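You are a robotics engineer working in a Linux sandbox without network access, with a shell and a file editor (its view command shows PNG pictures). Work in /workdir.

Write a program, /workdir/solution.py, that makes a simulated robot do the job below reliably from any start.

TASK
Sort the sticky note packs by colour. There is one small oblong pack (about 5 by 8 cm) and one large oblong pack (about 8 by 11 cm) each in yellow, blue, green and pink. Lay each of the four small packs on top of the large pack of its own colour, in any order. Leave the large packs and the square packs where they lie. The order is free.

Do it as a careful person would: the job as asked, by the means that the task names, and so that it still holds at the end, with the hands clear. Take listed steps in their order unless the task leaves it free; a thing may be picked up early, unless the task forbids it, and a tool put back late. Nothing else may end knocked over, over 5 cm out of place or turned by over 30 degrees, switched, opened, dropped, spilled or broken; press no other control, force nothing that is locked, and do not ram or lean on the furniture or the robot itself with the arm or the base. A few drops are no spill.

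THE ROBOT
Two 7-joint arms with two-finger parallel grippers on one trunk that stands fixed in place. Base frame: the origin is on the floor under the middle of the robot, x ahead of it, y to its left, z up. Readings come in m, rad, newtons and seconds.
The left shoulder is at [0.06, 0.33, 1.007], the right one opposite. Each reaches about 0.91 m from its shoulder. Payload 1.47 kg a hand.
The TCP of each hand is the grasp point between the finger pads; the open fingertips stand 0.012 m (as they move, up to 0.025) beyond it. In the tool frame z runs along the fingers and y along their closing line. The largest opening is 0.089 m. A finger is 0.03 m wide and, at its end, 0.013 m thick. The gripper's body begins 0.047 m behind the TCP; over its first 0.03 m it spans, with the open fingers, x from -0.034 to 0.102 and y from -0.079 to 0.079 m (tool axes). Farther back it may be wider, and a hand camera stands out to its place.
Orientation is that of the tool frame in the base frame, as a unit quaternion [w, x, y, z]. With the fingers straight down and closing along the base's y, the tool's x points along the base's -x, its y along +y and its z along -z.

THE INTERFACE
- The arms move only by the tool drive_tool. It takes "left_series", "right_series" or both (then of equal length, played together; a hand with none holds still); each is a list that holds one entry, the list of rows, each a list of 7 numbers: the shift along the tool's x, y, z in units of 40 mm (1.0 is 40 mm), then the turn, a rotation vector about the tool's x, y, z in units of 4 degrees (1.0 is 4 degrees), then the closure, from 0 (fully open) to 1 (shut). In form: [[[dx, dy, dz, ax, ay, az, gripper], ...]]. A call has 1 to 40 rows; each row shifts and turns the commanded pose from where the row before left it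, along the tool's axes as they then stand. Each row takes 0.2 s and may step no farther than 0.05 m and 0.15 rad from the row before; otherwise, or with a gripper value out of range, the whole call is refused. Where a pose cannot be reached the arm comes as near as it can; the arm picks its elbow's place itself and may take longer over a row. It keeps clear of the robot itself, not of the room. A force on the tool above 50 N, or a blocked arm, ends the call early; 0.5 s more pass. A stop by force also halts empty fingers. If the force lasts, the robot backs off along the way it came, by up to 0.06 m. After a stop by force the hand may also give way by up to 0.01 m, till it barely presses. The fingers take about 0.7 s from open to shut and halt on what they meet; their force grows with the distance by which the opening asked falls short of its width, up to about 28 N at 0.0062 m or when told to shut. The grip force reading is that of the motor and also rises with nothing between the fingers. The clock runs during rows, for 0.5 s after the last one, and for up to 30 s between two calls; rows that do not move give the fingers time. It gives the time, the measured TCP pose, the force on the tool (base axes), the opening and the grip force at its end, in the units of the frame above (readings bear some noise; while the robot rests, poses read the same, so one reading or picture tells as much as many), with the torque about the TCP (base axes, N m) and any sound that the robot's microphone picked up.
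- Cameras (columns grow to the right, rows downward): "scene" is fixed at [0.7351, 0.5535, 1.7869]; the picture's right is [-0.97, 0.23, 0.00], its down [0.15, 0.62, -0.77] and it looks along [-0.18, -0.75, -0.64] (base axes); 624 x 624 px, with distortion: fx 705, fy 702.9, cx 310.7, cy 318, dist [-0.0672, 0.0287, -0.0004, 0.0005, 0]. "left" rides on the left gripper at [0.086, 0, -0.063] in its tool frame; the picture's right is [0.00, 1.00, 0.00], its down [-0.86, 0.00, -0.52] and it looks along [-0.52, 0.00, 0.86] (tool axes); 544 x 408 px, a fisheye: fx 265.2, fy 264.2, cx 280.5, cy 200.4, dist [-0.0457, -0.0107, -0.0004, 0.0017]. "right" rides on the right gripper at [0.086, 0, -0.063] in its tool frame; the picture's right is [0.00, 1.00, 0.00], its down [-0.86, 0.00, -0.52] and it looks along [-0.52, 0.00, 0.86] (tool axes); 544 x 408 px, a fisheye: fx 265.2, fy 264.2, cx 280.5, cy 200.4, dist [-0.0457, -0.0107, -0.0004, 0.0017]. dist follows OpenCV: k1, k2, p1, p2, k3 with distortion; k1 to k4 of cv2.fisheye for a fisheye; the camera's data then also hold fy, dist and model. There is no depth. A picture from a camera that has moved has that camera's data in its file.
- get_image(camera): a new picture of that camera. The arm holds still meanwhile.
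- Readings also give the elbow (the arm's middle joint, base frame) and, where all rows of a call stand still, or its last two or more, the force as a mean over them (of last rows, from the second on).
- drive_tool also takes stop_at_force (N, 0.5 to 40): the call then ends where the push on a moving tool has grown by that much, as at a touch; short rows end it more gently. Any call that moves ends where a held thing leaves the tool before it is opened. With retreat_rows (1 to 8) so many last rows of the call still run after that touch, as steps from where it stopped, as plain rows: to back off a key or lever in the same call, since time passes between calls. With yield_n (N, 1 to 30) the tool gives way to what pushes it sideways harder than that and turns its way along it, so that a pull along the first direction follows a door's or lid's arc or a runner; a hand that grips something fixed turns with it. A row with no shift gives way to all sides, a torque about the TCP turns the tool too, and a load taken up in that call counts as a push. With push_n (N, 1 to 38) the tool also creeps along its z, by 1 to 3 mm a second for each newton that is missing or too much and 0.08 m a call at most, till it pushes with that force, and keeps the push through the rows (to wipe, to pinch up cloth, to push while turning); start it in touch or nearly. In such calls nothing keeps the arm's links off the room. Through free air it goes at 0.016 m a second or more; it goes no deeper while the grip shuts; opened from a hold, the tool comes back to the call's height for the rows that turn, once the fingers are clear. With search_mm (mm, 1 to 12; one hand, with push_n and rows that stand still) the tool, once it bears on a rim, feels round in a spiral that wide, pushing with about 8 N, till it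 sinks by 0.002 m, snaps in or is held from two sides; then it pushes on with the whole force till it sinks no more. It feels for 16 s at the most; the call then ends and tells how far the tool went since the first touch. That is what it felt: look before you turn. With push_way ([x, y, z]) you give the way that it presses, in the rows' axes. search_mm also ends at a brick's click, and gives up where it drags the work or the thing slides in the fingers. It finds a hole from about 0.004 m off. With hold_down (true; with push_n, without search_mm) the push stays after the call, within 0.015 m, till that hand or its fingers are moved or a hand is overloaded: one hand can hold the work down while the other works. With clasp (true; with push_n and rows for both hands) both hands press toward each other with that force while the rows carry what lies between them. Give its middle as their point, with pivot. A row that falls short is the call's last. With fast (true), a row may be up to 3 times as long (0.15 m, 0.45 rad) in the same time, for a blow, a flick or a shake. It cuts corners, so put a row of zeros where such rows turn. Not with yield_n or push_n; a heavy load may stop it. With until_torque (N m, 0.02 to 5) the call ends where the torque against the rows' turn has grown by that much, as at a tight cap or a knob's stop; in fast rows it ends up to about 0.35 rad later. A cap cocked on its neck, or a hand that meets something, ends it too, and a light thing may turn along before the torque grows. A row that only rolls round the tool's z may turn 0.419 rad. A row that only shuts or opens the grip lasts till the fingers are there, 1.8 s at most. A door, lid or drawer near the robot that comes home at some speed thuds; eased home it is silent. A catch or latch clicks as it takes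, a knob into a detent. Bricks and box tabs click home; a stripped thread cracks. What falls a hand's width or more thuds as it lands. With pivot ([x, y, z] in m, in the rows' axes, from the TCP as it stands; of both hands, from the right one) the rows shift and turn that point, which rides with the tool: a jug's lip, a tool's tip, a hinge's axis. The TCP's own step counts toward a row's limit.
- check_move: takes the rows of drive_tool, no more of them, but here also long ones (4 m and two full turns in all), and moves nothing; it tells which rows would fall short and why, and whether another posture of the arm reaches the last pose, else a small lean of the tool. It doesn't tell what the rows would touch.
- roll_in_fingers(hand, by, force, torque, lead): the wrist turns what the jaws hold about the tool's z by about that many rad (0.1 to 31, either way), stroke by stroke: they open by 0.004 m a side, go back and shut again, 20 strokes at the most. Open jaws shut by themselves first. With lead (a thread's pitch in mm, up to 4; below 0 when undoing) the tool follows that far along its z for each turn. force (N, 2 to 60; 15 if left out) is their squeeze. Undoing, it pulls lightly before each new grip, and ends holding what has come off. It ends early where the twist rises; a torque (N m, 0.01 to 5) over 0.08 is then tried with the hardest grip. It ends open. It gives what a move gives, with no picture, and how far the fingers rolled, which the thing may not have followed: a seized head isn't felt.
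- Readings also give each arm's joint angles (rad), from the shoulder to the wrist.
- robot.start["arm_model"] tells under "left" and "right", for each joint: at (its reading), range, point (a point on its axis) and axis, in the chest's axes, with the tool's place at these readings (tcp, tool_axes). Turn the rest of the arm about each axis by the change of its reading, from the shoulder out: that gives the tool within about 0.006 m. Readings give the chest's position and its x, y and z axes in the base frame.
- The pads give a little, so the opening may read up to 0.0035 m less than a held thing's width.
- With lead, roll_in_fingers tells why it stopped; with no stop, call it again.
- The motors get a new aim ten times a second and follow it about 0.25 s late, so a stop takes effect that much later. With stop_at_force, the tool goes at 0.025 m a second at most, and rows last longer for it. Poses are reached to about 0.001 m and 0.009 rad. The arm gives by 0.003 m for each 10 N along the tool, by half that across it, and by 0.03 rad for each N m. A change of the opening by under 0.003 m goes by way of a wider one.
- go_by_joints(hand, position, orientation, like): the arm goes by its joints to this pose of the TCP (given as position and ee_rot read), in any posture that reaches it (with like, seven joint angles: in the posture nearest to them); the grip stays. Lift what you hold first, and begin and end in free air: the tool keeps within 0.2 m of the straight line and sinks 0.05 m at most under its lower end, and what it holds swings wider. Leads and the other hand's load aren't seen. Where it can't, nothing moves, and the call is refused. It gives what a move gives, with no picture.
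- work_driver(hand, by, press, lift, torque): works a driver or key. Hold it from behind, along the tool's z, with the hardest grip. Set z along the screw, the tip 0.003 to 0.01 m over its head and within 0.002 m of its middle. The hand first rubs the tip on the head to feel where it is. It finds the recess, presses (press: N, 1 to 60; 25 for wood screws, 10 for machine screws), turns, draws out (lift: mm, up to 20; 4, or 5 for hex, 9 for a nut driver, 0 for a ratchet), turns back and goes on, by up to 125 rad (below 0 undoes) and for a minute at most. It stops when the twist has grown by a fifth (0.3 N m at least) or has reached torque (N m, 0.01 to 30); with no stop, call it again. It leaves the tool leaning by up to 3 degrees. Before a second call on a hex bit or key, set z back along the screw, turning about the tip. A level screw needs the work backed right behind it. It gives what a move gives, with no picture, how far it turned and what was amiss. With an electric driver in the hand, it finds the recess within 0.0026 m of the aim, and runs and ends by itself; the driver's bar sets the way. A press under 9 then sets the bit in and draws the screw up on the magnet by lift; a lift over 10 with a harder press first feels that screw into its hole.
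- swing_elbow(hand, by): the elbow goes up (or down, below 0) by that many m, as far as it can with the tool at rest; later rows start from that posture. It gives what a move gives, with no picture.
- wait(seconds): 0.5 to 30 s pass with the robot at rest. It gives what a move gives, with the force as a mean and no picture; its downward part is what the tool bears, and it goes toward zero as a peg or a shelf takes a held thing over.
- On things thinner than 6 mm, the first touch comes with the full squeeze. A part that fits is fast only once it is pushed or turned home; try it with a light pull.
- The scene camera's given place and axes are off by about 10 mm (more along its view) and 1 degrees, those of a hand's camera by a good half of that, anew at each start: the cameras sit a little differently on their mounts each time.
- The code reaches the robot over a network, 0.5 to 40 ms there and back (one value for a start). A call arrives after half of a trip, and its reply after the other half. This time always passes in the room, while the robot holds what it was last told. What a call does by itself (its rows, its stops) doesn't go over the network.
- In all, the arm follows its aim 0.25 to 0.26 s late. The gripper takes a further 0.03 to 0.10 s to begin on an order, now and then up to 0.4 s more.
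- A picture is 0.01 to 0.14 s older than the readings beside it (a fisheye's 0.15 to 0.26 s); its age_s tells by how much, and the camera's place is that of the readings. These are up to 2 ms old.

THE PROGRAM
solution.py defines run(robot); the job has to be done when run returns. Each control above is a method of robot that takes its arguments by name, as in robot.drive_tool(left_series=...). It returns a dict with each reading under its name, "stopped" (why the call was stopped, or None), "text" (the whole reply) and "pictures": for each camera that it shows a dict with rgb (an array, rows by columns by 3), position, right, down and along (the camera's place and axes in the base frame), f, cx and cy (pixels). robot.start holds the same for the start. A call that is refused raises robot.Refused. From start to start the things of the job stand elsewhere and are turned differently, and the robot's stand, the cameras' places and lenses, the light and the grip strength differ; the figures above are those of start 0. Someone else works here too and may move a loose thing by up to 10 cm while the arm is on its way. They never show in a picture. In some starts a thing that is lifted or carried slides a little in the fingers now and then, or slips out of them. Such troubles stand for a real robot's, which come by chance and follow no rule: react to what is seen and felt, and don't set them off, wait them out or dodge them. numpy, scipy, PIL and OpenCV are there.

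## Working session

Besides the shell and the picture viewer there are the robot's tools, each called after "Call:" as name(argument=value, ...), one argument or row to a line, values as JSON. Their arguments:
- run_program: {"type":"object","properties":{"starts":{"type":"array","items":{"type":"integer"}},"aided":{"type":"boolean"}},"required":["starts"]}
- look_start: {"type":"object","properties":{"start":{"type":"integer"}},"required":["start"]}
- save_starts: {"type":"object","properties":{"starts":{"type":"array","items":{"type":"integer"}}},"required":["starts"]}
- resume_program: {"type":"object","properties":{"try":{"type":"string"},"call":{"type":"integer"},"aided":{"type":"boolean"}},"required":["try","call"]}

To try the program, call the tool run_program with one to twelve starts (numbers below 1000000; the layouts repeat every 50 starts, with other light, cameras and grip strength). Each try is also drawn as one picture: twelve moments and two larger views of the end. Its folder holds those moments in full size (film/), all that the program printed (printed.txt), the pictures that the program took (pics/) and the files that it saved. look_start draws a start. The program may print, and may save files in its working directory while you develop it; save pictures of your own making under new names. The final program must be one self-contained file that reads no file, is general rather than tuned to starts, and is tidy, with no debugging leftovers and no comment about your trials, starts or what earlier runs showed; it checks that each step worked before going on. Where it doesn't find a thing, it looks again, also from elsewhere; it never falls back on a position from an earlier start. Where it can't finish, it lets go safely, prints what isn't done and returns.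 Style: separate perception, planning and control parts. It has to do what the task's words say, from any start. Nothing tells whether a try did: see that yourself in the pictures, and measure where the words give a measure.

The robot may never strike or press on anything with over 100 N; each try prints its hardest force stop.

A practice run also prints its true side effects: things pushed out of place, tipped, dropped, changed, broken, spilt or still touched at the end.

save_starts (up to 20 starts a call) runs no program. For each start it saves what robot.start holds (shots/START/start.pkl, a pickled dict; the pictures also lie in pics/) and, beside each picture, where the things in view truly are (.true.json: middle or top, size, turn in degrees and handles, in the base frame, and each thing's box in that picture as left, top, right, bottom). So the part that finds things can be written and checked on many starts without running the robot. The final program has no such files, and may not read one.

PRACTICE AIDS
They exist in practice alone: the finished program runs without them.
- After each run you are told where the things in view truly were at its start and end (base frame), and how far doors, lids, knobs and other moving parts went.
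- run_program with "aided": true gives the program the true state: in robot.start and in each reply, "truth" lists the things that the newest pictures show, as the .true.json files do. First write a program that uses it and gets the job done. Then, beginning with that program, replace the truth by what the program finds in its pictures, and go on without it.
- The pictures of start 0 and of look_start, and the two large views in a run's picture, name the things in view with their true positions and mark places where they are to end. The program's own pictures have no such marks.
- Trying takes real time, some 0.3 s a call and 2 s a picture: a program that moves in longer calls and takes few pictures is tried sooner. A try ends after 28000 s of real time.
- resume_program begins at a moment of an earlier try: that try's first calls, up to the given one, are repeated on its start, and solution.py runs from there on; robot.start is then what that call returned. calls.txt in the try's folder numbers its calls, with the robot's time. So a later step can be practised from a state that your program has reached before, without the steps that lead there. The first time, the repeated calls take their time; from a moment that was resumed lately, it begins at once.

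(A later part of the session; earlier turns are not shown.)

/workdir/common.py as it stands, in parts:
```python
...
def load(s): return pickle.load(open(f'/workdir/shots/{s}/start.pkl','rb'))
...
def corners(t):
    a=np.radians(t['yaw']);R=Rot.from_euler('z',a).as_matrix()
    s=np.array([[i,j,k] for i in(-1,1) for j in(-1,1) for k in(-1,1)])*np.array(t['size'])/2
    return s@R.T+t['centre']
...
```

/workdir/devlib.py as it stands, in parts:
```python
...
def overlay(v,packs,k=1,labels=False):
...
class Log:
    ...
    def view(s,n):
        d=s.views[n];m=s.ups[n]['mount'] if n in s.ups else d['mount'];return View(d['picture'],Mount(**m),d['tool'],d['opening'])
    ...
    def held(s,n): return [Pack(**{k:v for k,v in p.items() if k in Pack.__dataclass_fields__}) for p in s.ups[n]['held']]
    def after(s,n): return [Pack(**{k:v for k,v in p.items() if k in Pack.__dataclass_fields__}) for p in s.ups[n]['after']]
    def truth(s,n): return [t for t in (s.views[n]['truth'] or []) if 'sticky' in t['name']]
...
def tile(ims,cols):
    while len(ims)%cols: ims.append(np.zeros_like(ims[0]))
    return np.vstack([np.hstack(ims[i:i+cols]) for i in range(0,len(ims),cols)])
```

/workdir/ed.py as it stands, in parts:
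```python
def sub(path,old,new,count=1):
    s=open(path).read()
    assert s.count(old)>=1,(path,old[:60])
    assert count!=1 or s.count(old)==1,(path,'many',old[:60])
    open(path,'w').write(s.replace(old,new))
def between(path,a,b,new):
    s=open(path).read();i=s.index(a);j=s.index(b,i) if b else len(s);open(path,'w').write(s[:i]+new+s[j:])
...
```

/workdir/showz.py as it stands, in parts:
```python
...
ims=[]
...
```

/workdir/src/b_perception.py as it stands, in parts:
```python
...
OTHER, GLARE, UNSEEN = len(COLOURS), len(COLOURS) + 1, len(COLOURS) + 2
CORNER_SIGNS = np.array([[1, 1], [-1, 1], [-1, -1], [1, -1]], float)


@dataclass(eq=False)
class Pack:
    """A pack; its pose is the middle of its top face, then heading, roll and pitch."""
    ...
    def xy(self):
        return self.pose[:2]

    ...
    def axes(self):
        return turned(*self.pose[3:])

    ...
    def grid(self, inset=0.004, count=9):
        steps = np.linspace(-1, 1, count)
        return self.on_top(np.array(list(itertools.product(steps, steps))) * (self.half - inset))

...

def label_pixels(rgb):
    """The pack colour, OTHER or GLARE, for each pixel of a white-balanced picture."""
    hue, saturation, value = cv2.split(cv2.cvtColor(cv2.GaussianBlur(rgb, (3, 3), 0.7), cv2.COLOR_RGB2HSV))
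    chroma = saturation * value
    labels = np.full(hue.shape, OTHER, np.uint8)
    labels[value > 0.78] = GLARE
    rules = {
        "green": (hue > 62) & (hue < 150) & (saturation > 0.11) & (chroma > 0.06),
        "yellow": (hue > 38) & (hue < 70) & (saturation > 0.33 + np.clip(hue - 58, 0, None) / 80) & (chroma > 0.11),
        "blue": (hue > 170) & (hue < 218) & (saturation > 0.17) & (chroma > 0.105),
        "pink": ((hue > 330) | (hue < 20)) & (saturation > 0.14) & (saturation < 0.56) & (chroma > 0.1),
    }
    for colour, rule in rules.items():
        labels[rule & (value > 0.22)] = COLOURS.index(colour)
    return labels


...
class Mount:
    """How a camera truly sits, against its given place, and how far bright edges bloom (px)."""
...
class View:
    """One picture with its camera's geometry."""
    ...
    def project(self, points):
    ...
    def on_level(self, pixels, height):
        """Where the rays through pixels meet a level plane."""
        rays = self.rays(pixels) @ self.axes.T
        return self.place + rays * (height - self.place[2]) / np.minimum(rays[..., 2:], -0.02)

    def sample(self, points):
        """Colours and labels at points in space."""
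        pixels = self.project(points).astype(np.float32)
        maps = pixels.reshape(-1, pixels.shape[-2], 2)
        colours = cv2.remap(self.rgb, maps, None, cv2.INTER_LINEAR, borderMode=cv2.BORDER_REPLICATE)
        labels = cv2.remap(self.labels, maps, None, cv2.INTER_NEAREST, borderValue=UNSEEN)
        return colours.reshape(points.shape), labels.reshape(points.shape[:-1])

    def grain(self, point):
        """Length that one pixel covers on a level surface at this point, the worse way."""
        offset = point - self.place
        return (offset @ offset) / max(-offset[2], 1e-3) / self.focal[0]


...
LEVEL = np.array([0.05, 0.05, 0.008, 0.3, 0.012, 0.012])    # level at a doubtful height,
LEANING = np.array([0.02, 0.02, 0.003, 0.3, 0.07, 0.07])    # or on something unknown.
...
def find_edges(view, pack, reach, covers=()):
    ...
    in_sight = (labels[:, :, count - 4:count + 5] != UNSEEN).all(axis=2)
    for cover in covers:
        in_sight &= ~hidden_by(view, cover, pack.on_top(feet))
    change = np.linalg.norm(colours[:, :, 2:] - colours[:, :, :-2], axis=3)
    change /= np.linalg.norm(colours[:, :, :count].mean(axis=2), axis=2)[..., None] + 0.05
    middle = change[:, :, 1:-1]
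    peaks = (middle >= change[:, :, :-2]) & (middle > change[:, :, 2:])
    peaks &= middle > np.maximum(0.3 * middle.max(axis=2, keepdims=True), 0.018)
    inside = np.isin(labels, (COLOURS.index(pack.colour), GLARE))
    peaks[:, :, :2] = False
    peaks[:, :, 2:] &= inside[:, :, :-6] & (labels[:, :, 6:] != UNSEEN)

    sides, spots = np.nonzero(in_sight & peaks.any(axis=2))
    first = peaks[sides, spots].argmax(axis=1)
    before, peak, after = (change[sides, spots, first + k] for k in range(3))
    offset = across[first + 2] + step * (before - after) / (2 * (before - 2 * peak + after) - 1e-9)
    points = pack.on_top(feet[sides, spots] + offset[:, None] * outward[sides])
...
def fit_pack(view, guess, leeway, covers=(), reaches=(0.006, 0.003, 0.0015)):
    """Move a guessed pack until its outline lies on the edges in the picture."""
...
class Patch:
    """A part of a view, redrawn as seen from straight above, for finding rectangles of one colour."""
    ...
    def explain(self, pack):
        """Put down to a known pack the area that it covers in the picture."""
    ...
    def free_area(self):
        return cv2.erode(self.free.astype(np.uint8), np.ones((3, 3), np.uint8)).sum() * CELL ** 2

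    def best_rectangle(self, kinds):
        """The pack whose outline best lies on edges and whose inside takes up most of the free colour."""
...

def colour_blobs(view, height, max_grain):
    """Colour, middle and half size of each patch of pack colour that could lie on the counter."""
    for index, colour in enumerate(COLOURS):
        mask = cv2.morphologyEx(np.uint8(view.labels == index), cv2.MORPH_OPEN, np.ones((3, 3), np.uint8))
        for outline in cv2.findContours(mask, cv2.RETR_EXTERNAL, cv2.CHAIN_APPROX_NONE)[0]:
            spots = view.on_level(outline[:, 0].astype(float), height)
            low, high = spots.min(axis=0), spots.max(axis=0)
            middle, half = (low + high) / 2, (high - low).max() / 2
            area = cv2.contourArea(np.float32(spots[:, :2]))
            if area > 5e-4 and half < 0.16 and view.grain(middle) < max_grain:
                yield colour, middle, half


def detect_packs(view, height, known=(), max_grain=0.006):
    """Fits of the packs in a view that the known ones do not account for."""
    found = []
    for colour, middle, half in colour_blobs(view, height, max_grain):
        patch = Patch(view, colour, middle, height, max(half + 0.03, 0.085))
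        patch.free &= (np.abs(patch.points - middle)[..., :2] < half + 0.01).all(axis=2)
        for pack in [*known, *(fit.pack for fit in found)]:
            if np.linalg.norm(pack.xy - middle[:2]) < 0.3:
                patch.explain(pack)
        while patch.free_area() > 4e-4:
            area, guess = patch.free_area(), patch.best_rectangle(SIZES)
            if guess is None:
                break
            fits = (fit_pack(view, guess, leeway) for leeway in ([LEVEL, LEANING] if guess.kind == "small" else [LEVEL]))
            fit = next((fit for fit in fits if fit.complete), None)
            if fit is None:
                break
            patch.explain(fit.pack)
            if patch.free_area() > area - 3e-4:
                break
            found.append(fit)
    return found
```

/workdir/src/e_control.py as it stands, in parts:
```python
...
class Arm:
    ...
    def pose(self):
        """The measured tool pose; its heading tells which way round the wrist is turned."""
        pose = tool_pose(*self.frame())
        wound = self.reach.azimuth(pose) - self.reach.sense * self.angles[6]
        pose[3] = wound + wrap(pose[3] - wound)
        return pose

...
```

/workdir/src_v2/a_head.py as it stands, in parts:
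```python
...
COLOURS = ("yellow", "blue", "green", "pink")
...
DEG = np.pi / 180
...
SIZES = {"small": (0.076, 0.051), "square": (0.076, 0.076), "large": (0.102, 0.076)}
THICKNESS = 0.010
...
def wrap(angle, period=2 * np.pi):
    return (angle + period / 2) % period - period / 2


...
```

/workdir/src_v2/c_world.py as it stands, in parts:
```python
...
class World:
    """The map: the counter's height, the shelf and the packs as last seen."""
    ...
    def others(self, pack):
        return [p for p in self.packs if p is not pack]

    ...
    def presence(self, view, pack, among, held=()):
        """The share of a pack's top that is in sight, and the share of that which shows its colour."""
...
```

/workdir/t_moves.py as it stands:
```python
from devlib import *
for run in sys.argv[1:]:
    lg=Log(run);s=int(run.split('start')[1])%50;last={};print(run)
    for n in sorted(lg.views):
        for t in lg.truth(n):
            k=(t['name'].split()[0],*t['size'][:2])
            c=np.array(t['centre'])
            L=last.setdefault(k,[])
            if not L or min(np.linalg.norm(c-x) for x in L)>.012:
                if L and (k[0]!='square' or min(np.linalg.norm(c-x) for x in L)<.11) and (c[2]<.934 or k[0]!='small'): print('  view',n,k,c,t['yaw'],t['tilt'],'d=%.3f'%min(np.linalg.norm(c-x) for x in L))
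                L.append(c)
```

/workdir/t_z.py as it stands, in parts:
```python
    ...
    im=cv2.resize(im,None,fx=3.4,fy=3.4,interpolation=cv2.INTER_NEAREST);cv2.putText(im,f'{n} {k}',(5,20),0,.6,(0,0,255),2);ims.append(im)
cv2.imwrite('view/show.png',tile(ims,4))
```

```bash
cd /workdir && cat > mkset.py <<'E'
from devlib import *
S=[]
for r in sorted(os.listdir('runs')):
    if r[:3] not in('008','011','012','013','014') or not os.path.exists(f'runs/{r}/log.pkl'): continue
    lg=Log(r);ns=[n for n in sorted(lg.ups) if lg.views[n]['tool'] is not None]
    if r=='014_start58': ns=[n for n in ns if n<=38 or n in(59,64,65,70,91,96,97)]
    for n in ns:
        d=lg.views[n];packs=lg.after(n);T=lg.truth(n)
        if r=='014_start58':
            base={(p.kind,p.colour,round(p.xy[0],1)):p for p in lg.after(50 if n>40 else 16)}
            packs=list(base.values())
            for k,c,x,y,h in [('small','pink',.204,.717,-144),('square','green',.388,.709,-73),('square','pink',.369,.832,-111)]+([('small','yellow',.392,.604,-157)] if n<40 else []):
                packs=[p for p in packs if np.hypot(p.xy[0]-x,p.xy[1]-y)>.03]+[Pack(c,k,np.array([x,y,.93,h*DEG,0,0]))]
            if n>40: packs=[p for p in packs if p.kind!='small' or p.colour=='pink']
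        S.append(dict(run=r,n=n,picture=d['picture'],mount=lg.ups[n]['mount'],tool=d['tool'],opening=d['opening'],packs=[p.__dict__ for p in packs],held=[p.__dict__ for p in lg.held(n)],height=lg.ups[n]['before']['height'],truth=T))
pickle.dump(S,open('set.pkl','wb'));print(len(S))
E
cat > setlib.py <<'E'
from devlib import *
def getset(): return pickle.load(open('/workdir/set.pkl','rb'))
def expose(pic,gain,veil=0):
    if gain==1 and not veil: return pic
    lin=(pic['rgb']/255.)**2.2
    lin=lin*gain+veil*lin.mean(2,keepdims=True)
    return dict(pic,rgb=np.uint8(np.clip(lin,0,1)**(1/2.2)*255+.5))
def mk(e,gain=1,veil=0): return View(expose(e['picture'],gain,veil),Mount(**e['mount']),e['tool'],e['opening'])
def pk(L): return [Pack(**{k:v for k,v in p.items() if k in Pack.__dataclass_fields__}) for p in L]
def visible(v,e,need=.95):
    P=pk(e['packs']);H=pk(e['held']);w=World();w.packs=P;out=[]
    for p in P:
        if (p.pose[:3]-v.place)@v.axes[:,2]<0.03 or v.grain(p.pose[:3])>.0026: continue
        if (v.sample(p.corners(.003)[None])[1]==UNSEEN).any(): continue
        if w.presence(v,p,w.others(p),H)[0]>=need: out.append(p)
    return out
E
cat > t_rim.py <<'E'
from setlib import *
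import collections
R=collections.defaultdict(list)
for i,e in enumerate(getset()):
    for gain,veil in ([(1,0)] if e['run']=='014_start58' else [(1,0)]+([(2.2,.3)] if i%4==0 else [])):
        v=mk(e,gain,veil);raw=expose(e['picture'],gain,veil)['rgb']/255.
        washed=np.uint8(((v.labels==GLARE)|((raw[...,:2].min(2)>.95)&(raw[...,2]>.65)))&(raw.max(2)>.9)&(v.labels!=UNSEEN))
        n,comp=cv2.connectedComponents(cv2.morphologyEx(washed,cv2.MORPH_OPEN,np.ones((5,5),np.uint8)))
        for p in visible(v,e):
            u=np.int32(v.project(p.grid(.008,5)));c=comp[u[:,1].clip(0,407),u[:,0].clip(0,543)]
            if (c>0).mean()<.6: continue
            m=np.uint8(comp==np.bincount(c[c>0]).argmax());rim=(cv2.dilate(m,np.ones((5,5),np.uint8))>0)&(raw.max(2)<.97)&(m==0)
            px=v.rgb[rim];
            if len(px)<10: continue
            mean=px.mean(0);h,s,val=cv2.cvtColor(np.float32(mean)[None,None],cv2.COLOR_RGB2HSV)[0,0]
            inner=raw[m>0].mean(0);hi,si,_=cv2.cvtColor(np.float32(inner)[None,None],cv2.COLOR_RGB2HSV)[0,0]
            R[p.colour,gain>1].append((wrap(h-100,360)+100,s,wrap(hi-100,360)+100,si,m.sum()/cv2.contourArea(np.float32(v.project(p.corners())))))
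np.set_printoptions(precision=2,suppress=True,linewidth=150)
for k in sorted(R):
    a=np.array(R[k]);print(k,len(a));print(np.percentile(a,[0,2,10,50,90,98,100],axis=0).T)
E
export OMP_NUM_THREADS=1 OPENBLAS_NUM_THREADS=1; python3 mkset.py && python3 t_rim.py
```

```text
1048
('blue', False) 19
[[ 51.02  82.26 155.05 183.82 190.36 193.22 193.37]
 [  0.05   0.06   0.07   0.14   0.23   0.27   0.27]
 [ 84.39 116.88 177.56 180.12 180.49 180.65 180.68]
 [  0.03   0.03   0.06   0.1    0.13   0.14   0.14]
 [  0.66   0.67   0.72   0.81   0.98   1.29   1.44]]
('blue', True) 66
[[ 66.81  77.86 190.79 194.77 196.84 198.09 198.21]
 [  0.1    0.11   0.15   0.24   0.3    0.34   0.35]
 [ 85.51 119.6  180.   180.13 182.12 183.98 186.41]
 [  0.02   0.07   0.1    0.17   0.27   0.3    0.31]
 [  0.26   0.28   0.58   0.83   1.     1.66   2.05]]
('green', False) 45
[[56.32 56.67 61.93 77.51 89.92 91.73 93.97]
 [ 0.08  0.08  0.1   0.17  0.22  0.24  0.25]
 [50.6  52.87 59.61 62.16 67.32 74.44 85.62]
 [ 0.    0.    0.01  0.01  0.13  0.16  0.2 ]
 [ 0.59  0.63  0.83  1.    1.1   1.32  2.8 ]]
('green', True) 63
[[ 32.91  67.35  77.23  82.81  90.61  95.77  96.54]
 [  0.09   0.1    0.15   0.19   0.25   0.28   0.29]
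 [ 60.26  60.32  60.92  67.43  88.63 125.85 131.73]
 [  0.     0.     0.     0.02   0.14   0.17   0.21]
 [  0.58   0.59   0.69   0.98   1.07   1.49   1.73]]
('pink', False) 41
[[  0.03   0.24   2.4    6.36  11.07  12.39  12.42]
 [  0.14   0.15   0.16   0.19   0.25   0.28   0.28]
 [-21.75  -4.42   1.76   8.48  15.09  17.39  17.69]
 [  0.     0.01   0.01   0.01   0.09   0.1    0.1 ]
 [  0.59   0.72   0.87   1.     1.05   1.07   1.08]]
('pink', True) 47
[[ -1.77  -0.12   0.57   2.95   6.4    7.16   7.91]
 [  0.15   0.17   0.19   0.24   0.34   0.39   0.4 ]
 [-50.89 -49.48 -35.18  -2.94  27.08  42.23  47.96]
 [  0.     0.     0.     0.03   0.1    0.11   0.11]
 [  0.56   0.63   0.7    0.96   1.05   1.07   1.08]]
('yellow', False) 16
[[42.97 43.04 43.27 48.87 53.9  54.75 54.77]
 [ 0.18  0.18  0.19  0.24  0.32  0.38  0.4 ]
 [59.52 59.53 59.58 59.79 59.94 59.95 59.95]
 [ 0.13  0.14  0.15  0.23  0.31  0.33  0.33]
 [ 0.64  0.72  0.9   1.01  1.11  1.13  1.14]]
('yellow', True) 92
[[45.46 46.42 47.43 49.09 50.9  53.53 54.57]
 [ 0.19  0.24  0.29  0.39  0.46  0.47  0.51]
 [59.76 59.83 59.93 59.99 60.01 60.04 60.06]
 [ 0.06  0.11  0.18  0.26  0.32  0.33  0.33]
 [ 0.34  0.48  0.77  0.96  1.02  1.07  1.35]]
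```

```bash
cd /workdir && cp -r src src_v3 && cat ed.py && cat > t_lab.py <<'E'
from setlib import *
import collections
# label accuracy and detection rate;  args: stride
stride=int(sys.argv[1]);part=int(sys.argv[2])
conds=[('real58',1,0),('plain',1,0),('x2.2',2.2,.3),('x4',4,.3),('dim',.35,0)]
for name,gain,veil in conds[part::2]:
    C=collections.Counter();bad=[];miss=[];errs=[];t0=time.time();nv=0
    S=[e for e in getset() if (e['run']=='014_start58')==(name=='real58')]
    for e in S[::1 if name=='real58' else stride]:
        v=mk(e,gain,veil);V=visible(v,e);P=pk(e['packs']);H=pk(e['held']);nv+=1
        F=[f.pack for f in detect_packs(v,e['height']+THICKNESS,H,.0026)]
        for p in V:
            if p.pose[2]>e['height']+.019: continue
            lab=np.bincount(v.sample(p.grid()[None])[1].ravel(),minlength=7);k=lab.argmax()
            C['ok' if k==COLOURS.index(p.colour) else 'wrong' if k<4 else 'none']+=1
            if k<4 and k!=COLOURS.index(p.colour): bad.append(f"L:{e['run'][2:]}#{e['n']}:{p.kind[:2]}{p.colour[0]}>{COLOURS[k][0]}")
            m=[f for f in F if (f.kind,f.colour)==(p.kind,p.colour) and np.linalg.norm(f.xy-p.xy)<.02]
            C['found' if m else 'missed']+=1
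            if m: errs.append(np.linalg.norm(m[0].xy-p.xy))
            elif name=='real58' or p.kind!='square': miss.append(f"{e['run'][2:]}#{e['n']}:{p.kind[:2]}{p.colour[0]}")
        for f in F:
            near=[p for p in P if np.linalg.norm(f.xy-p.xy)<.03]
            if near and not any((f.kind,f.colour)==(p.kind,p.colour) for p in near): bad.append(f"D:{e['run'][2:]}#{e['n']}:{near[0].kind[:2]}{near[0].colour[0]}>{f.kind[:2]}{f.colour[0]}")
            elif not near and f.kind!='square' and e['truth'] and not any(np.hypot(*(f.xy-t['centre'][:2]))<.03 for t in e['truth']): bad.append(f"F:{e['run'][2:]}#{e['n']}:{f.kind[:2]}{f.colour[0]}{f.xy.round(2)}")
    print(name,dict(C),'err mm',(np.percentile(errs,[50,90,100])*1000).round(1),f'{(time.time()-t0)/nv:.1f}s/view\n  bad',len(bad),' '.join(bad[:14]),'\n  miss',len(miss),' '.join(miss[:14]),flush=True)
E
export OMP_NUM_THREADS=1 OPENBLAS_NUM_THREADS=1; (python3 t_lab.py 11 0 > o0.txt & python3 t_lab.py 11 1 > o1.txt; wait); cat o0.txt o1.txt
```

```text
def sub(path,old,new,count=1):
    s=open(path).read()
    assert s.count(old)>=1,(path,old[:60])
    assert count!=1 or s.count(old)==1,(path,'many',old[:60])
    open(path,'w').write(s.replace(old,new))
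def between(path,a,b,new):
    s=open(path).read();i=s.index(a);j=s.index(b,i) if b else len(s);open(path,'w').write(s[:i]+new+s[j:])
A,B,C,D,E=['/workdir/src/'+n+'.py' for n in 'a_head b_perception c_world d_planning e_control'.split()]
real58 {'ok': 30, 'found': 59, 'none': 112, 'missed': 86, 'wrong': 3} err mm [1.  3.1 6.4] 0.5s/view
  bad 6 L:4_start58#23:smy>g D:4_start58#23:smy>smg L:4_start58#28:smy>g D:4_start58#28:smy>smg L:4_start58#33:smy>g D:4_start58#33:smy>smg 
  miss 86 4_start58#3:smp 4_start58#3:sqg 4_start58#3:sqp 4_start58#3:smy 4_start58#4:sqg 4_start58#4:sqp 4_start58#4:smy 4_start58#5:sqg 4_start58#5:sqp 4_start58#7:sqg 4_start58#7:lag 4_start58#8:sqb 4_start58#8:lab 4_start58#10:lab
x2.2 {'ok': 101, 'found': 120, 'none': 66, 'missed': 50, 'wrong': 3} err mm [0.5 2.  6.5] 1.0s/view
  bad 10 L:1_start20#11:lab>g D:1_start20#11:lab>lag D:1_start20#11:sqp>smp D:1_start20#22:lab>lag D:1_start20#33:lab>lag D:1_start20#44:lab>lag L:1_start20#55:lab>g L:3_start75#8:smy>g D:3_start75#8:sqy>sqg D:3_start75#8:smy>smg 
  miss 24 8_start14#6:smb 8_start25#8:smp 8_start26#7:smg 1_start12#15:smy 1_start12#15:smp 1_start12#26:lab 1_start12#37:lay 1_start12#37:lab 1_start12#59:lay 1_start12#81:lay 1_start20#11:lay 1_start20#11:lab 1_start20#33:lab 1_start20#44:lay
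dim {'ok': 168, 'found': 156, 'missed': 14, 'none': 2} err mm [0.5 1.8 4. ] 1.2s/view
  bad 2 D:1_start12#70:lab>sqb D:4_start54#22:lab>sqb 
  miss 11 8_start14#6:smb 8_start25#20:lab 1_start12#48:lab 1_start12#48:smb 1_start12#81:lay 1_start18#66:lab 1_start20#55:lab 1_start20#55:smb 2_start9#17:smb 4_start53#11:lag 4_start54#11:lag
plain {'ok': 170, 'found': 168, 'missed': 2} err mm [0.5 1.9 6.2] 1.1s/view
  bad 0  
  miss 1 8_start14#6:smb
x4 {'none': 158, 'missed': 129, 'found': 41, 'ok': 12} err mm [0.6 2.4 6.8] 0.7s/view
  bad 16 F:8_start1#39:smg[0.74 0.17] F:8_start17#17:smy[ 0.24 -0.77] D:8_start25#20:smb>smg F:1_start12#70:smg[0.64 0.17] D:1_start18#88:lab>sqb D:1_start18#99:lay>sqy F:1_start18#99:smg[0.74 0.18] F:1_start20#22:smy[ 0.47 -0.16] D:1_start20#55:lab>lag D:1_start20#55:smb>smg F:1_start3#54:smp[0.73 0.05] F:1_start3#65:smg[0.74 0.17] F:1_start3#87:smp[0.73 0.05] F:3_start52#24:smy[ 0.69 -0.66] 
  miss 82 8_start1#6:lag 8_start1#6:lay 8_start1#17:lag 8_start1#17:lab 8_start14#6:lag 8_start14#6:smb 8_start14#6:lab 8_start14#6:lay 8_start14#20:lag 8_start14#20:lab 8_start17#17:lag 8_start17#17:lab 8_start25#8:smp 8_start25#20:lab
```

```bash
cd /workdir && python3 - <<'E'
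from ed import *
between(B,'def label_pixels','@dataclass(eq=False)\nclass Mount','''def to_hsv(rgb):
    return cv2.split(cv2.cvtColor(rgb, cv2.COLOR_RGB2HSV))


def label_pixels(rgb):
    """The pack colour, OTHER or GLARE, for each pixel of a white-balanced picture."""
    hue, saturation, value = to_hsv(cv2.GaussianBlur(rgb, (3, 3), 0.7))
    chroma = saturation * value
    labels = np.where(value > 0.78, GLARE, OTHER).astype(np.uint8)
    rules = {
        "green": (hue > 62) & (hue < 150) & (saturation > 0.11) & (chroma > 0.06),
        "yellow": (hue > 38) & (hue < 70) & (saturation > 0.33 + np.clip(hue - 58, 0, None) / 80) & (chroma > 0.11),
        "blue": (hue > 170) & (hue < 218) & (saturation > 0.17) & (chroma > 0.105),
        "pink": ((hue > 330) | (hue < 20)) & (saturation > 0.14) & (saturation < 0.56) & (chroma > 0.1),
    }
    overexposed_rules = {       # colours pale there, and yellow and green come to share one hue
        "green": (hue > 68) & (hue < 150) & (saturation > 0.08),
        "yellow": (hue > 38) & (hue < 66) & (saturation > 0.28),
        "blue": (hue > 165) & (hue < 218) & (saturation > 0.08),
        "pink": ((hue > 330) | (hue < 20)) & (saturation > 0.08) & (saturation < 0.56),
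    }
    for index, colour in enumerate(COLOURS):
        labels[np.where(value > OVEREXPOSED, overexposed_rules[colour], rules[colour] & (value > 0.22))] = index
    label_whiteouts(rgb, labels, (labels == GLARE) & (value > OVEREXPOSED))
    return labels


def label_whiteouts(rgb, labels, white):
    """Label tops that are overexposed to white by the colour of the dimmer rim round them."""
    kernel = np.ones((5, 5), np.uint8)
    count, parts = cv2.connectedComponents(cv2.morphologyEx(np.uint8(white), cv2.MORPH_OPEN, kernel))
    dim = rgb.max(axis=2) < 0.97
    for part in range(1, count):
        surroundings = cv2.dilate(np.uint8(parts == part), kernel) > 0
        rim = rgb[surroundings & dim]
        if len(rim) < 20:
            continue
        hue, saturation, _ = np.ravel(to_hsv(rim.mean(axis=0)[None, None]))
        for colour, (low, high) in RIM_HUES.items():
            if saturation > 0.075 and (hue - low) % 360 < high - low:
                labels[surroundings & white] = COLOURS.index(colour)


def white_balanced(rgb):
    """The picture with its colour cast taken out, judged by the greyish surfaces; clipped channels stay clipped."""
    rgb = rgb.astype(np.float32) / 255
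    pixels = cv2.blur(rgb, (5, 5))[::4, ::4].reshape(-1, 3)
    top, low = pixels.max(1), pixels.min(1)
    grey = pixels[(top > 0.15) & (top < 0.9) & (top - low < 0.35 * top)]
    if len(grey) < 100:
        return rgb
    cast = np.median(grey / grey.mean(1, keepdims=True), axis=0)
    gain = 1 + (1 / cast - 1) * np.clip((1 - rgb) / 0.12, 0, 1)
    return np.clip(rgb * gain, 0, 1).astype(np.float32)


''')
sub(B,'CORNER_SIGNS = np','''OVEREXPOSED = 0.95
RIM_HUES = {"yellow": (40, 56), "blue": (160, 220), "green": (56, 130), "pink": (-20, 19)}     # degrees
CORNER_SIGNS = np''')
E
export OMP_NUM_THREADS=1 OPENBLAS_NUM_THREADS=1; (python3 t_lab.py 11 0 > o0.txt & python3 t_lab.py 11 1 > o1.txt; wait); cat o0.txt o1.txt
```

```text
real58 {'ok': 141, 'found': 143, 'missed': 2, 'none': 3, 'wrong': 1} err mm [1.9 4.  6.9] 1.4s/view
  bad 1 L:4_start58#23:smy>g 
  miss 2 4_start58#5:sqg 4_start58#11:sqg
x2.2 {'ok': 168, 'found': 163, 'missed': 7, 'wrong': 2} err mm [0.7 2.4 6.6] 1.3s/view
  bad 4 L:1_start12#15:sqg>y L:1_start12#15:smp>y D:1_start12#15:sqg>sqy D:1_start12#15:smp>smy 
  miss 5 8_start14#6:smb 1_start12#15:smp 1_start12#81:lay 1_start20#44:smg 1_start20#55:smb
dim {'ok': 168, 'found': 156, 'missed': 14, 'none': 2} err mm [0.5 1.8 4. ] 1.3s/view
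  bad 2 D:1_start12#70:lab>sqb D:4_start54#22:lab>sqb 
  miss 11 8_start14#6:smb 8_start25#20:lab 1_start12#48:lab 1_start12#48:smb 1_start12#81:lay 1_start18#66:lab 1_start20#55:lab 1_start20#55:smb 2_start9#17:smb 4_start53#11:lag 4_start54#11:lag
plain {'ok': 170, 'found': 168, 'missed': 2} err mm [0.5 1.9 6.2] 1.3s/view
  bad 0  
  miss 1 8_start14#6:smb
x4 {'ok': 167, 'found': 159, 'missed': 11, 'wrong': 3} err mm [1.5 4.4 8.8] 1.5s/view
  bad 7 F:8_start17#17:smy[ 0.24 -0.77] L:1_start12#15:sqg>y L:1_start12#15:smp>y L:1_start12#48:smb>y F:1_start20#22:smy[ 0.47 -0.16] F:1_start3#87:smp[0.73 0.05] F:4_start61#13:smy[ 0.49 -0.17] 
  miss 6 8_start14#6:smb 1_start12#15:smp 1_start12#48:smb 1_start12#81:lay 1_start20#44:smg 1_start20#55:smb
```

```bash
cd /workdir && cat > t_v.py <<'E'
from setlib import *
S={(e['run'],e['n']):e for e in getset()};ims=[]
for a in sys.argv[1:]:
    r,n,g,ve=a.split(':');e=S[r,int(n)];v=mk(e,float(g),float(ve));F=[f.pack for f in detect_packs(v,e['height']+THICKNESS,pk(e['held']),.0026)]
    im=overlay(v,[]);cv2.putText(im,a,(5,15),0,.5,(0,0,255));ims+=[im,overlay(v,F,labels=True)]
cv2.imwrite('view/show.png',tile(ims,4 if len(ims)>4 else 2))
E
python3 t_v.py 011_start12:15:2.2:.3 014_start58:23:1:0 011_start12:48:4:.3 011_start3:87:4:.3
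```

```text
(no output)
```

View /workdir/view/show.png

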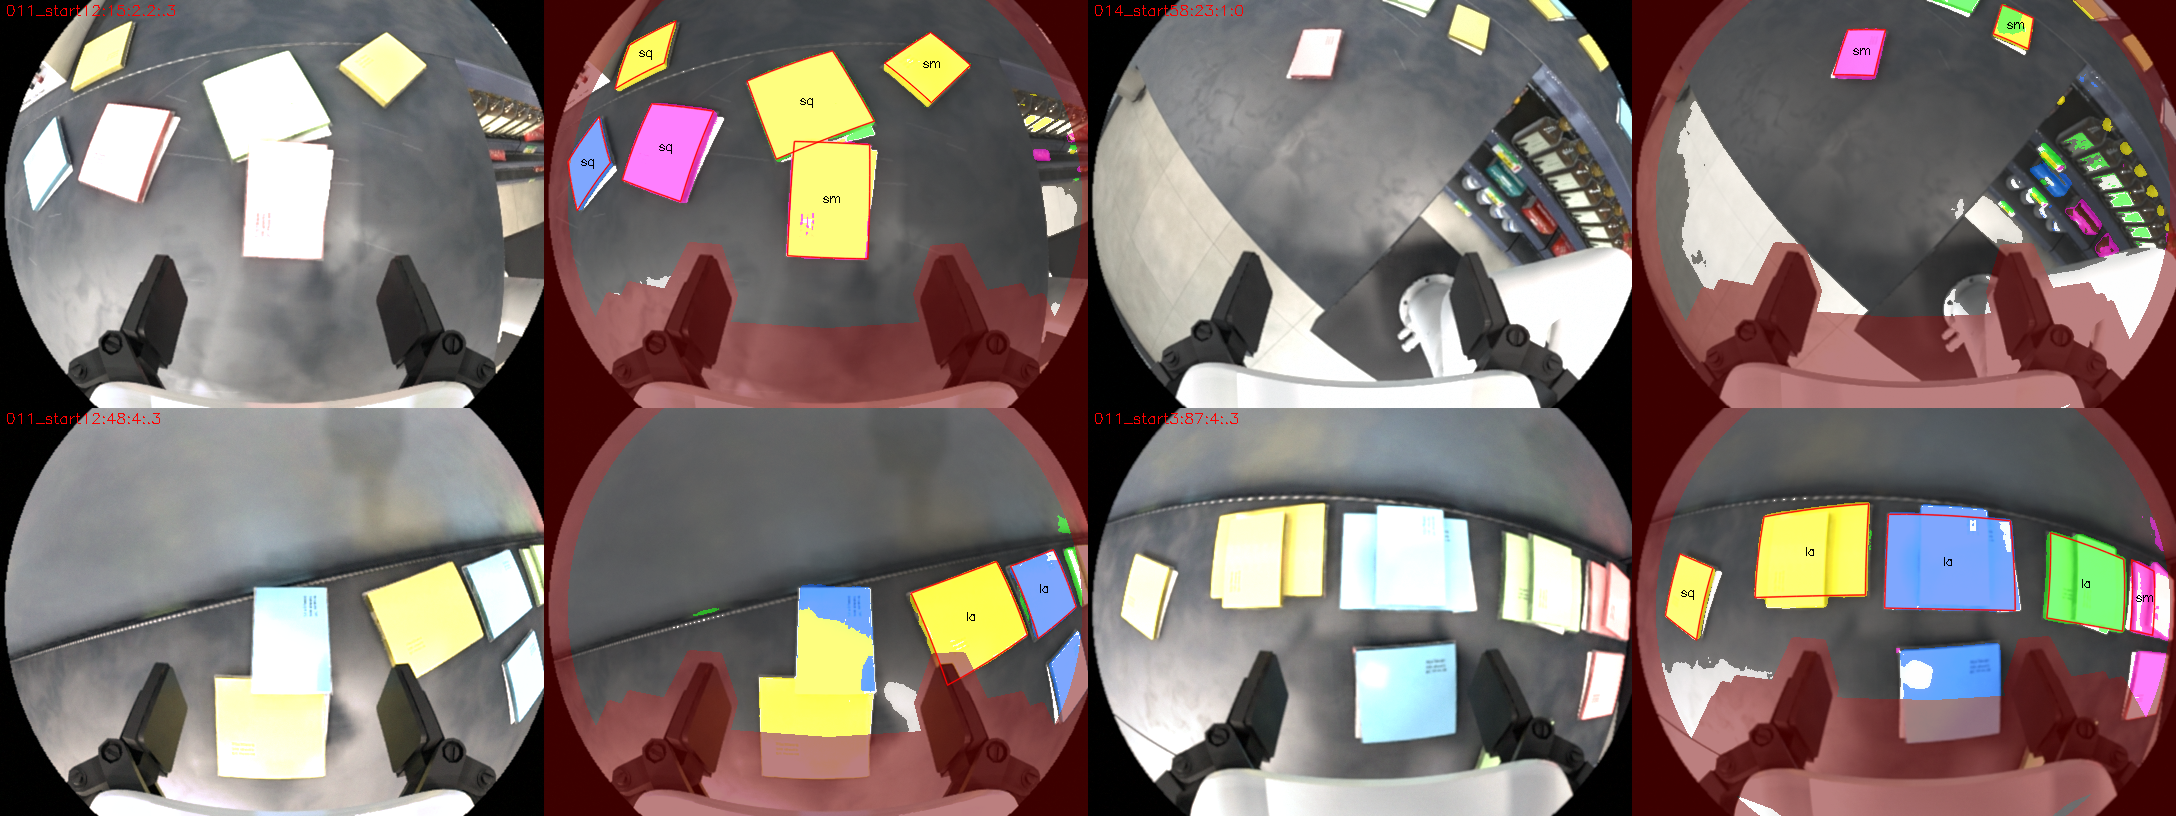

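```bash
cd /workdir && python3 - <<'E'
from ed import *
between(B,'    label_whiteouts(rgb, labels,','def white_balanced','''    return labels


''')
sub(B,'''"yellow": (hue > 38) & (hue < 66) & (saturation > 0.28),''','''"yellow": (hue > 38) & (hue < 66) & (saturation > 0.23),''')
sub(B,'''OVEREXPOSED = 0.95
RIM_HUES = {"yellow": (40, 56), "blue": (160, 220), "green": (56, 130), "pink": (-20, 19)}     # degrees
''','''LABELS = {**{colour: index for index, colour in enumerate(COLOURS)}, "white": GLARE}
OVEREXPOSED = 0.95
''')
s=open(B).read().replace('COLOURS.index(pack.colour)','LABELS[pack.colour]').replace('COLOURS.index(colour)','LABELS[colour]');open(B,'w').write(s)
s=open(C).read().replace('COLOURS.index(pack.colour)','LABELS[pack.colour]');open(C,'w').write(s)
sub(B,'''    for index, colour in enumerate(COLOURS):
        labels[np.where(value > OVEREXPOSED, overexposed_rules[colour], rules[colour] & (value > 0.22))] = index
''','''    for colour, rule in rules.items():
        labels[np.where(value > OVEREXPOSED, overexposed_rules[colour], rule & (value > 0.22))] = LABELS[colour]
''')
between(B,'def colour_blobs',None,'''def colour_blobs(view, height, max_grain):
    """Colour, middle and half size of each patch of pack colour, or of white, that could lie on the counter."""
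    for colour, label in LABELS.items():
        mask = cv2.morphologyEx(np.uint8(view.labels == label), cv2.MORPH_OPEN, np.ones((3, 3), np.uint8))
        for outline in cv2.findContours(mask, cv2.RETR_EXTERNAL, cv2.CHAIN_APPROX_NONE)[0]:
            spots = view.on_level(outline[:, 0].astype(float), height)
            low, high = spots.min(axis=0), spots.max(axis=0)
            middle, half = (low + high) / 2, (high - low).max() / 2
            area = cv2.contourArea(np.float32(spots[:, :2]))
            if area > (2e-3 if colour == "white" else 5e-4) and half < 0.16 and view.grain(middle) < max_grain:
                yield colour, middle, half


def rim_colour(view, pack):
    """The colour of a pack whose top is overexposed to white, told by the dimmer rim round it; None if unclear."""
    corners = np.array([pack.corners(margin) for margin in np.linspace(-0.005, 0.005, 21)])
    rings = np.concatenate(np.linspace(corners, np.roll(corners, 1, axis=1), 14, axis=1)[:, 1:-1].swapaxes(0, 1), axis=1)
    hue, saturation, value = to_hsv(view.sample(rings)[0])
    chroma = np.where(value < OVEREXPOSED, saturation * value, 0)
    hues = np.take_along_axis(hue, chroma.argmax(axis=0)[None], axis=0)[0, chroma.max(axis=0) > 0.07]
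    greenish = hues[(hues > 38) & (hues < 130)]
    votes = {"pink": np.sum((hues > 335) | (hues < 20)), "blue": np.sum((hues > 165) & (hues < 220))}
    if len(greenish):
        top_saturation = np.median(to_hsv(view.sample(pack.grid()[None])[0])[1])
        votes["green" if np.median(greenish) > 58 + 40 * top_saturation else "yellow"] = len(greenish)
    colour = max(votes, key=votes.get)
    return colour if votes[colour] > 0.4 * rings.shape[1] else None


def detect_packs(view, height, known=(), max_grain=0.006):
    """Fits of the packs in a view that the known ones do not account for."""
    found = []
    for colour, middle, half in colour_blobs(view, height, max_grain):
        patch = Patch(view, colour, middle, height, max(half + 0.03, 0.085))
        patch.free &= (np.abs(patch.points - middle)[..., :2] < half + 0.01).all(axis=2)
        for pack in [*known, *(fit.pack for fit in found)]:
            if np.linalg.norm(pack.xy - middle[:2]) < 0.3:
                patch.explain(pack)
        while patch.free_area() > 4e-4:
            area, guess = patch.free_area(), patch.best_rectangle(SIZES)
            if guess is not None and colour == "white":
                guess.colour = rim_colour(view, guess)
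            if guess is None or guess.colour is None:
                break
            fits = (fit_pack(view, guess, leeway) for leeway in ([LEVEL, LEANING] if guess.kind == "small" else [LEVEL]))
            fit = next((fit for fit in fits if fit.complete), None)
            if fit is None:
                break
            patch.explain(fit.pack)
            if patch.free_area() > area - 3e-4:
                break
            found.append(fit)
    return found
''')
E
export OMP_NUM_THREADS=1 OPENBLAS_NUM_THREADS=1; (python3 t_lab.py 11 0 > o0.txt & python3 t_lab.py 11 1 > o1.txt; wait); cat o0.txt o1.txt
```

```text
real58 {'ok': 55, 'found': 141, 'none': 90, 'missed': 4} err mm [1.9 4.  6.9] 1.2s/view
  bad 0  
  miss 4 4_start58#5:sqg 4_start58#11:sqg 4_start58#16:sqg 4_start58#28:sqg
x2.2 {'ok': 139, 'found': 166, 'missed': 4, 'none': 31} err mm [0.7 2.2 6.6] 1.2s/view
  bad 0  
  miss 3 8_start14#6:smb 1_start12#81:lay 1_start20#44:smg
dim {'ok': 168, 'found': 156, 'missed': 14, 'none': 2} err mm [0.5 1.8 4. ] 1.2s/view
  bad 2 D:1_start12#70:lab>sqb D:4_start54#22:lab>sqb 
  miss 11 8_start14#6:smb 8_start25#20:lab 1_start12#48:lab 1_start12#48:smb 1_start12#81:lay 1_start18#66:lab 1_start20#55:lab 1_start20#55:smb 2_start9#17:smb 4_start53#11:lag 4_start54#11:lag
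plain {'ok': 170, 'found': 168, 'missed': 2} err mm [0.5 1.9 6.2] 1.0s/view
  bad 0  
  miss 1 8_start14#6:smb
x4 {'none': 125, 'found': 159, 'ok': 45, 'missed': 11} err mm [1.5 4.4 8.9] 1.6s/view
  bad 11 F:8_start1#39:smg[0.74 0.17] F:8_start17#17:smy[ 0.24 -0.77] F:1_start12#70:smg[0.64 0.17] D:1_start18#99:lag>smg F:1_start20#22:smy[ 0.47 -0.16] F:1_start20#77:smg[0.64 0.17] F:1_start3#10:smy[ 0.57 -0.15] F:1_start3#87:smp[0.73 0.05] F:3_start52#24:smy[ 0.69 -0.66] D:4_start54#22:lay>sqy F:4_start61#13:smy[ 0.49 -0.17] 
  miss 5 8_start14#6:smb 1_start12#15:smp 1_start12#81:lay 1_start20#44:smg 3_start75#8:smp
```

```bash
cd /workdir && cat showz.py t_drop.py && cat > t_ph.py <<'E'
from devlib import *
lg=Log('014_start58');ims=[]
for n in (71,72,74,78):
    v=lg.view(n);P=[p for p in lg.after(72 if n==71 else n) if p.colour=='pink' and p.kind=='small']
    u=v.project(np.r_[.59,.02,.93])*3
    for packs in ([],P):
        ims.append(cv2.getRectSubPix(overlay(v,packs,3),(480,480),(float(u[0]),float(u[1]))))
cv2.imwrite('view/show.png',tile(ims,4))
E
python3 t_ph.py
```

```text
from devlib import *
# showz run:n:colour ... zoomed raw crops round the large pack
ims=[]
for a in sys.argv[1:]:
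    run,ns=a.split(':');lg=Log(run)
    for x in ns.split(','):
        n=int(x[:-1]);c=[c for c in COLOURS if c[0]==x[-1]][0]
        v=lg.view(n);P=[p for p in lg.after(n) if p.colour==c and p.kind!='square'];la=[p for p in P if p.kind=='large'][0]
        u=v.project(la.pose[:3]).astype(int);k=2
        for packs in ([],P):
            im=overlay(v,packs,k);im=cv2.copyMakeBorder(im,400,400,400,400,0);im=im[u[1]*k+400-160:u[1]*k+400+160,u[0]*k+400-200:u[0]*k+400+200].copy();cv2.putText(im,f'{run} #{n}',(5,15),0,.5,(255,255,255));ims.append(im)
cv2.imwrite('view/show.png',tile(ims,4))
from devlib import *
import copy
def ev(run,verbose=True):
    lg=Log(run);res=[];k=0
    for e in lg.L:
        if e[0]!='drop': continue
        n,colour,spot=e[1],e[2]['colour'],e[2]['spot'];w=lg.world(n);v=lg.view(n)
        T=[t for t in lg.truth(n) if t['name'].startswith('small')]
        if not T: continue
        t=min(T,key=lambda t:np.hypot(*(t['centre'][:2]-spot)))
        if np.hypot(*(t['centre'][:2]-spot))>.07 or t['centre'][2]>.95: continue
        before=len(w.packs);w.update(v);how='u'
        if w.find('small',colour) is None: w.recover(v,colour,spot);how='r'
        p=w.find('small',colour)
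        if p is None: r='miss'
        else:
            d=np.hypot(*(p.xy-t['centre'][:2]));a=abs(wrap(p.heading/DEG-t['yaw'],180));dz=p.pose[2]-.005-t['centre'][2]
            r=how+'ok' if d<.008 and a<6 and abs(dz)<.004 else f'BAD{how}({d*1000:.0f},{a:.0f},{dz*1000:.0f})'
        res.append((n,colour[0],r,t['tilt'],len(w.packs)-before-(p is not None)))
    return res
if __name__=='__main__':
    for run in sys.argv[1:]:
        res=ev(run)
        print(run,{k:sum(r[2].startswith(k) for r in res) for k in('uok','rok','miss','BAD')},' '.join(f'{n}{c}:{r}/t{t}'+(f'/lost{-l}' if l<0 else '') for n,c,r,t,l in res if 'ok' not in r or l<0))
```

View /workdir/view/show.png

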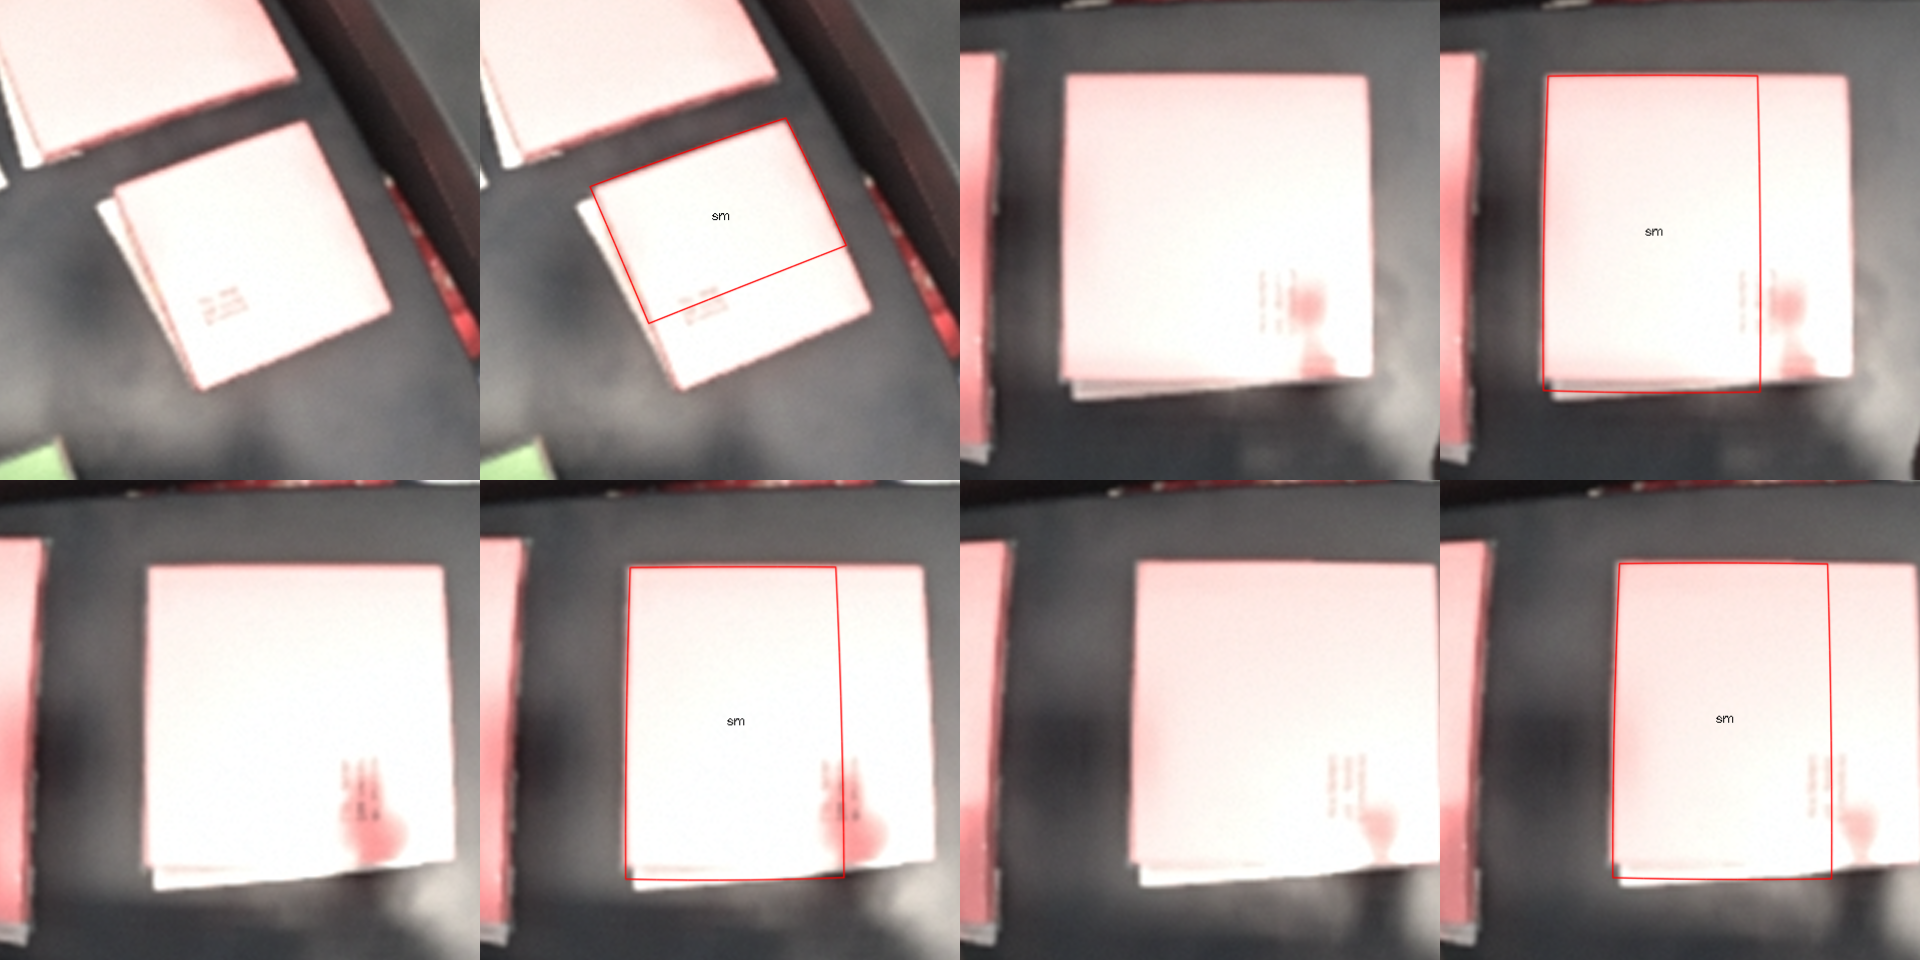

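```bash
cd /workdir && for r in 014_start57 014_start61; do echo == $r; grep -n -B9 -A9 -e "landed on" -e "did not close" runs/$r/trace.txt | grep -v -e "> next_step" -e "> travel" | cut -c1-190 | head -34; python3 t_moves.py $r; done
```

```text
== 014_start57
119- 213.9 c156  < next_step Transfer(left L40 p[-8.  0. -9.] op0.078 c1.2 [0.239 0.630 0.9211|94 -0 -40] spot=None)
121- 222.2 c163  update view#20 n=15 smy:3/0/0 sqp:4/0/0 sqg:3/0/0
123- 222.2 c163  < next_step Transfer(left L40 p[-8.  0. -9.] op0.078 c1.2 [0.239 0.629 0.9211|94 -0 -40] spot=None)
124- 222.2 c163  > pick(left, grasp, small-yellow[0.238 0.637 0.9301|94 -0 -0])
125- 222.2 c163   > descend(left, grasp, 0.0030, [[0.239 0.629 0.9311|94 -0 -40] [0.239 0.629 0.9531|94 0 -40]])
126- 225.9 c166    ! drive_tool stopped: stopped in row 6 (left hand): the force on the tool changed by as much as was asked; the c
127- 225.9 c166   < descend 0.0088
128: 227.3 c167  < pick RAISED a finger landed on something
130- 227.3 c167  < next_step Transfer(left L35 p[-16.   0.  -9.] op0.078 c1.4 [0.239 0.621 0.9211|94 -0 -35] spot=None)
132- 230.0 c171  update view#21 n=15 sqg:3/0/0 smy:3/0/-0
134- 230.0 c171  < next_step Transfer(left L12 p[ 0.  0. -9.] op0.078 c1.1 [0.203 0.586 0.9211|92 -0 -12] spot=[0.198 0.648 0.9301|200 0 0])
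136- 235.1 c176  update view#22 n=15 smy:3/0/0
014_start57
  view 3 ('small', 0.084, 0.054) [0.643 0.617 0.925] -4.0 0 d=0.406
  view 10 ('small', 0.079, 0.059) [0.378 0.669 0.933] 51.0 11 d=0.196
  view 21 ('small', 0.084, 0.054) [0.203 0.589 0.925] 92.0 0 d=0.062
  view 24 ('small', 0.084, 0.054) [0.196 0.647 0.925] -160.0 0 d=0.043
== 014_start61
28-  66.6 c49   < next_step Transfer(left L40 p[ 0.  0. -9.] op0.078 c0.4 [0.272 0.686 0.9211|-9 0 -40] spot=None)
30-  92.8 c58   update view#9 n=14 smp:4/0/0 sqg:3/0/-0 sqp:3/0/-0 smy:2/0/1
32-  92.8 c58   < next_step Transfer(left L40 p[ 0.  0. -9.] op0.078 c0.4 [0.272 0.685 0.9211|-9 0 -40] spot=None)
33-  92.8 c58   > pick(left, grasp, small-pink[0.272 0.685 0.9301|171 -0 0])
34-  92.8 c58    > descend(left, grasp, 0.0030, [[0.272 0.685 0.9311|-9 0 -40] [0.272 0.685 0.9531|-9 0 -40]])
35-  97.9 c61     ! drive_tool stopped: stopped in row 9 (left hand): the force on the tool changed by as much as was asked; the c
36-  97.9 c61    < descend -0.0011
37: 102.8 c65   < pick RAISED the fingers did not close on the pack
39- 102.8 c65   < next_step Transfer(left L35 p[-8.  0. -9.] op0.078 c0.7 [0.264 0.687 0.9211|-9 0 -35] spot=None)
41- 105.2 c69   update view#10 n=13 sqg:3/0/0 smy:2/0/1 sqp:3/0/-0 GONE {('small', 'pink')}
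42- 105.2 c69   > look_at([0.272 0.685], height=0.2000, aside=0.0000)
44- 112.7 c76   < look_at view#11
45- 112.7 c76   update view#11 n=14 sqg:3/0/0 sqp:3/0/-0 smp:3/0/0
014_start61
  view 3 ('small', 0.084, 0.054) [0.693 0.617 0.925] -4.0 0 d=0.370
  view 10 ('small', 0.079, 0.059) [0.258 0.787 0.925] -175.0 0 d=0.099
```

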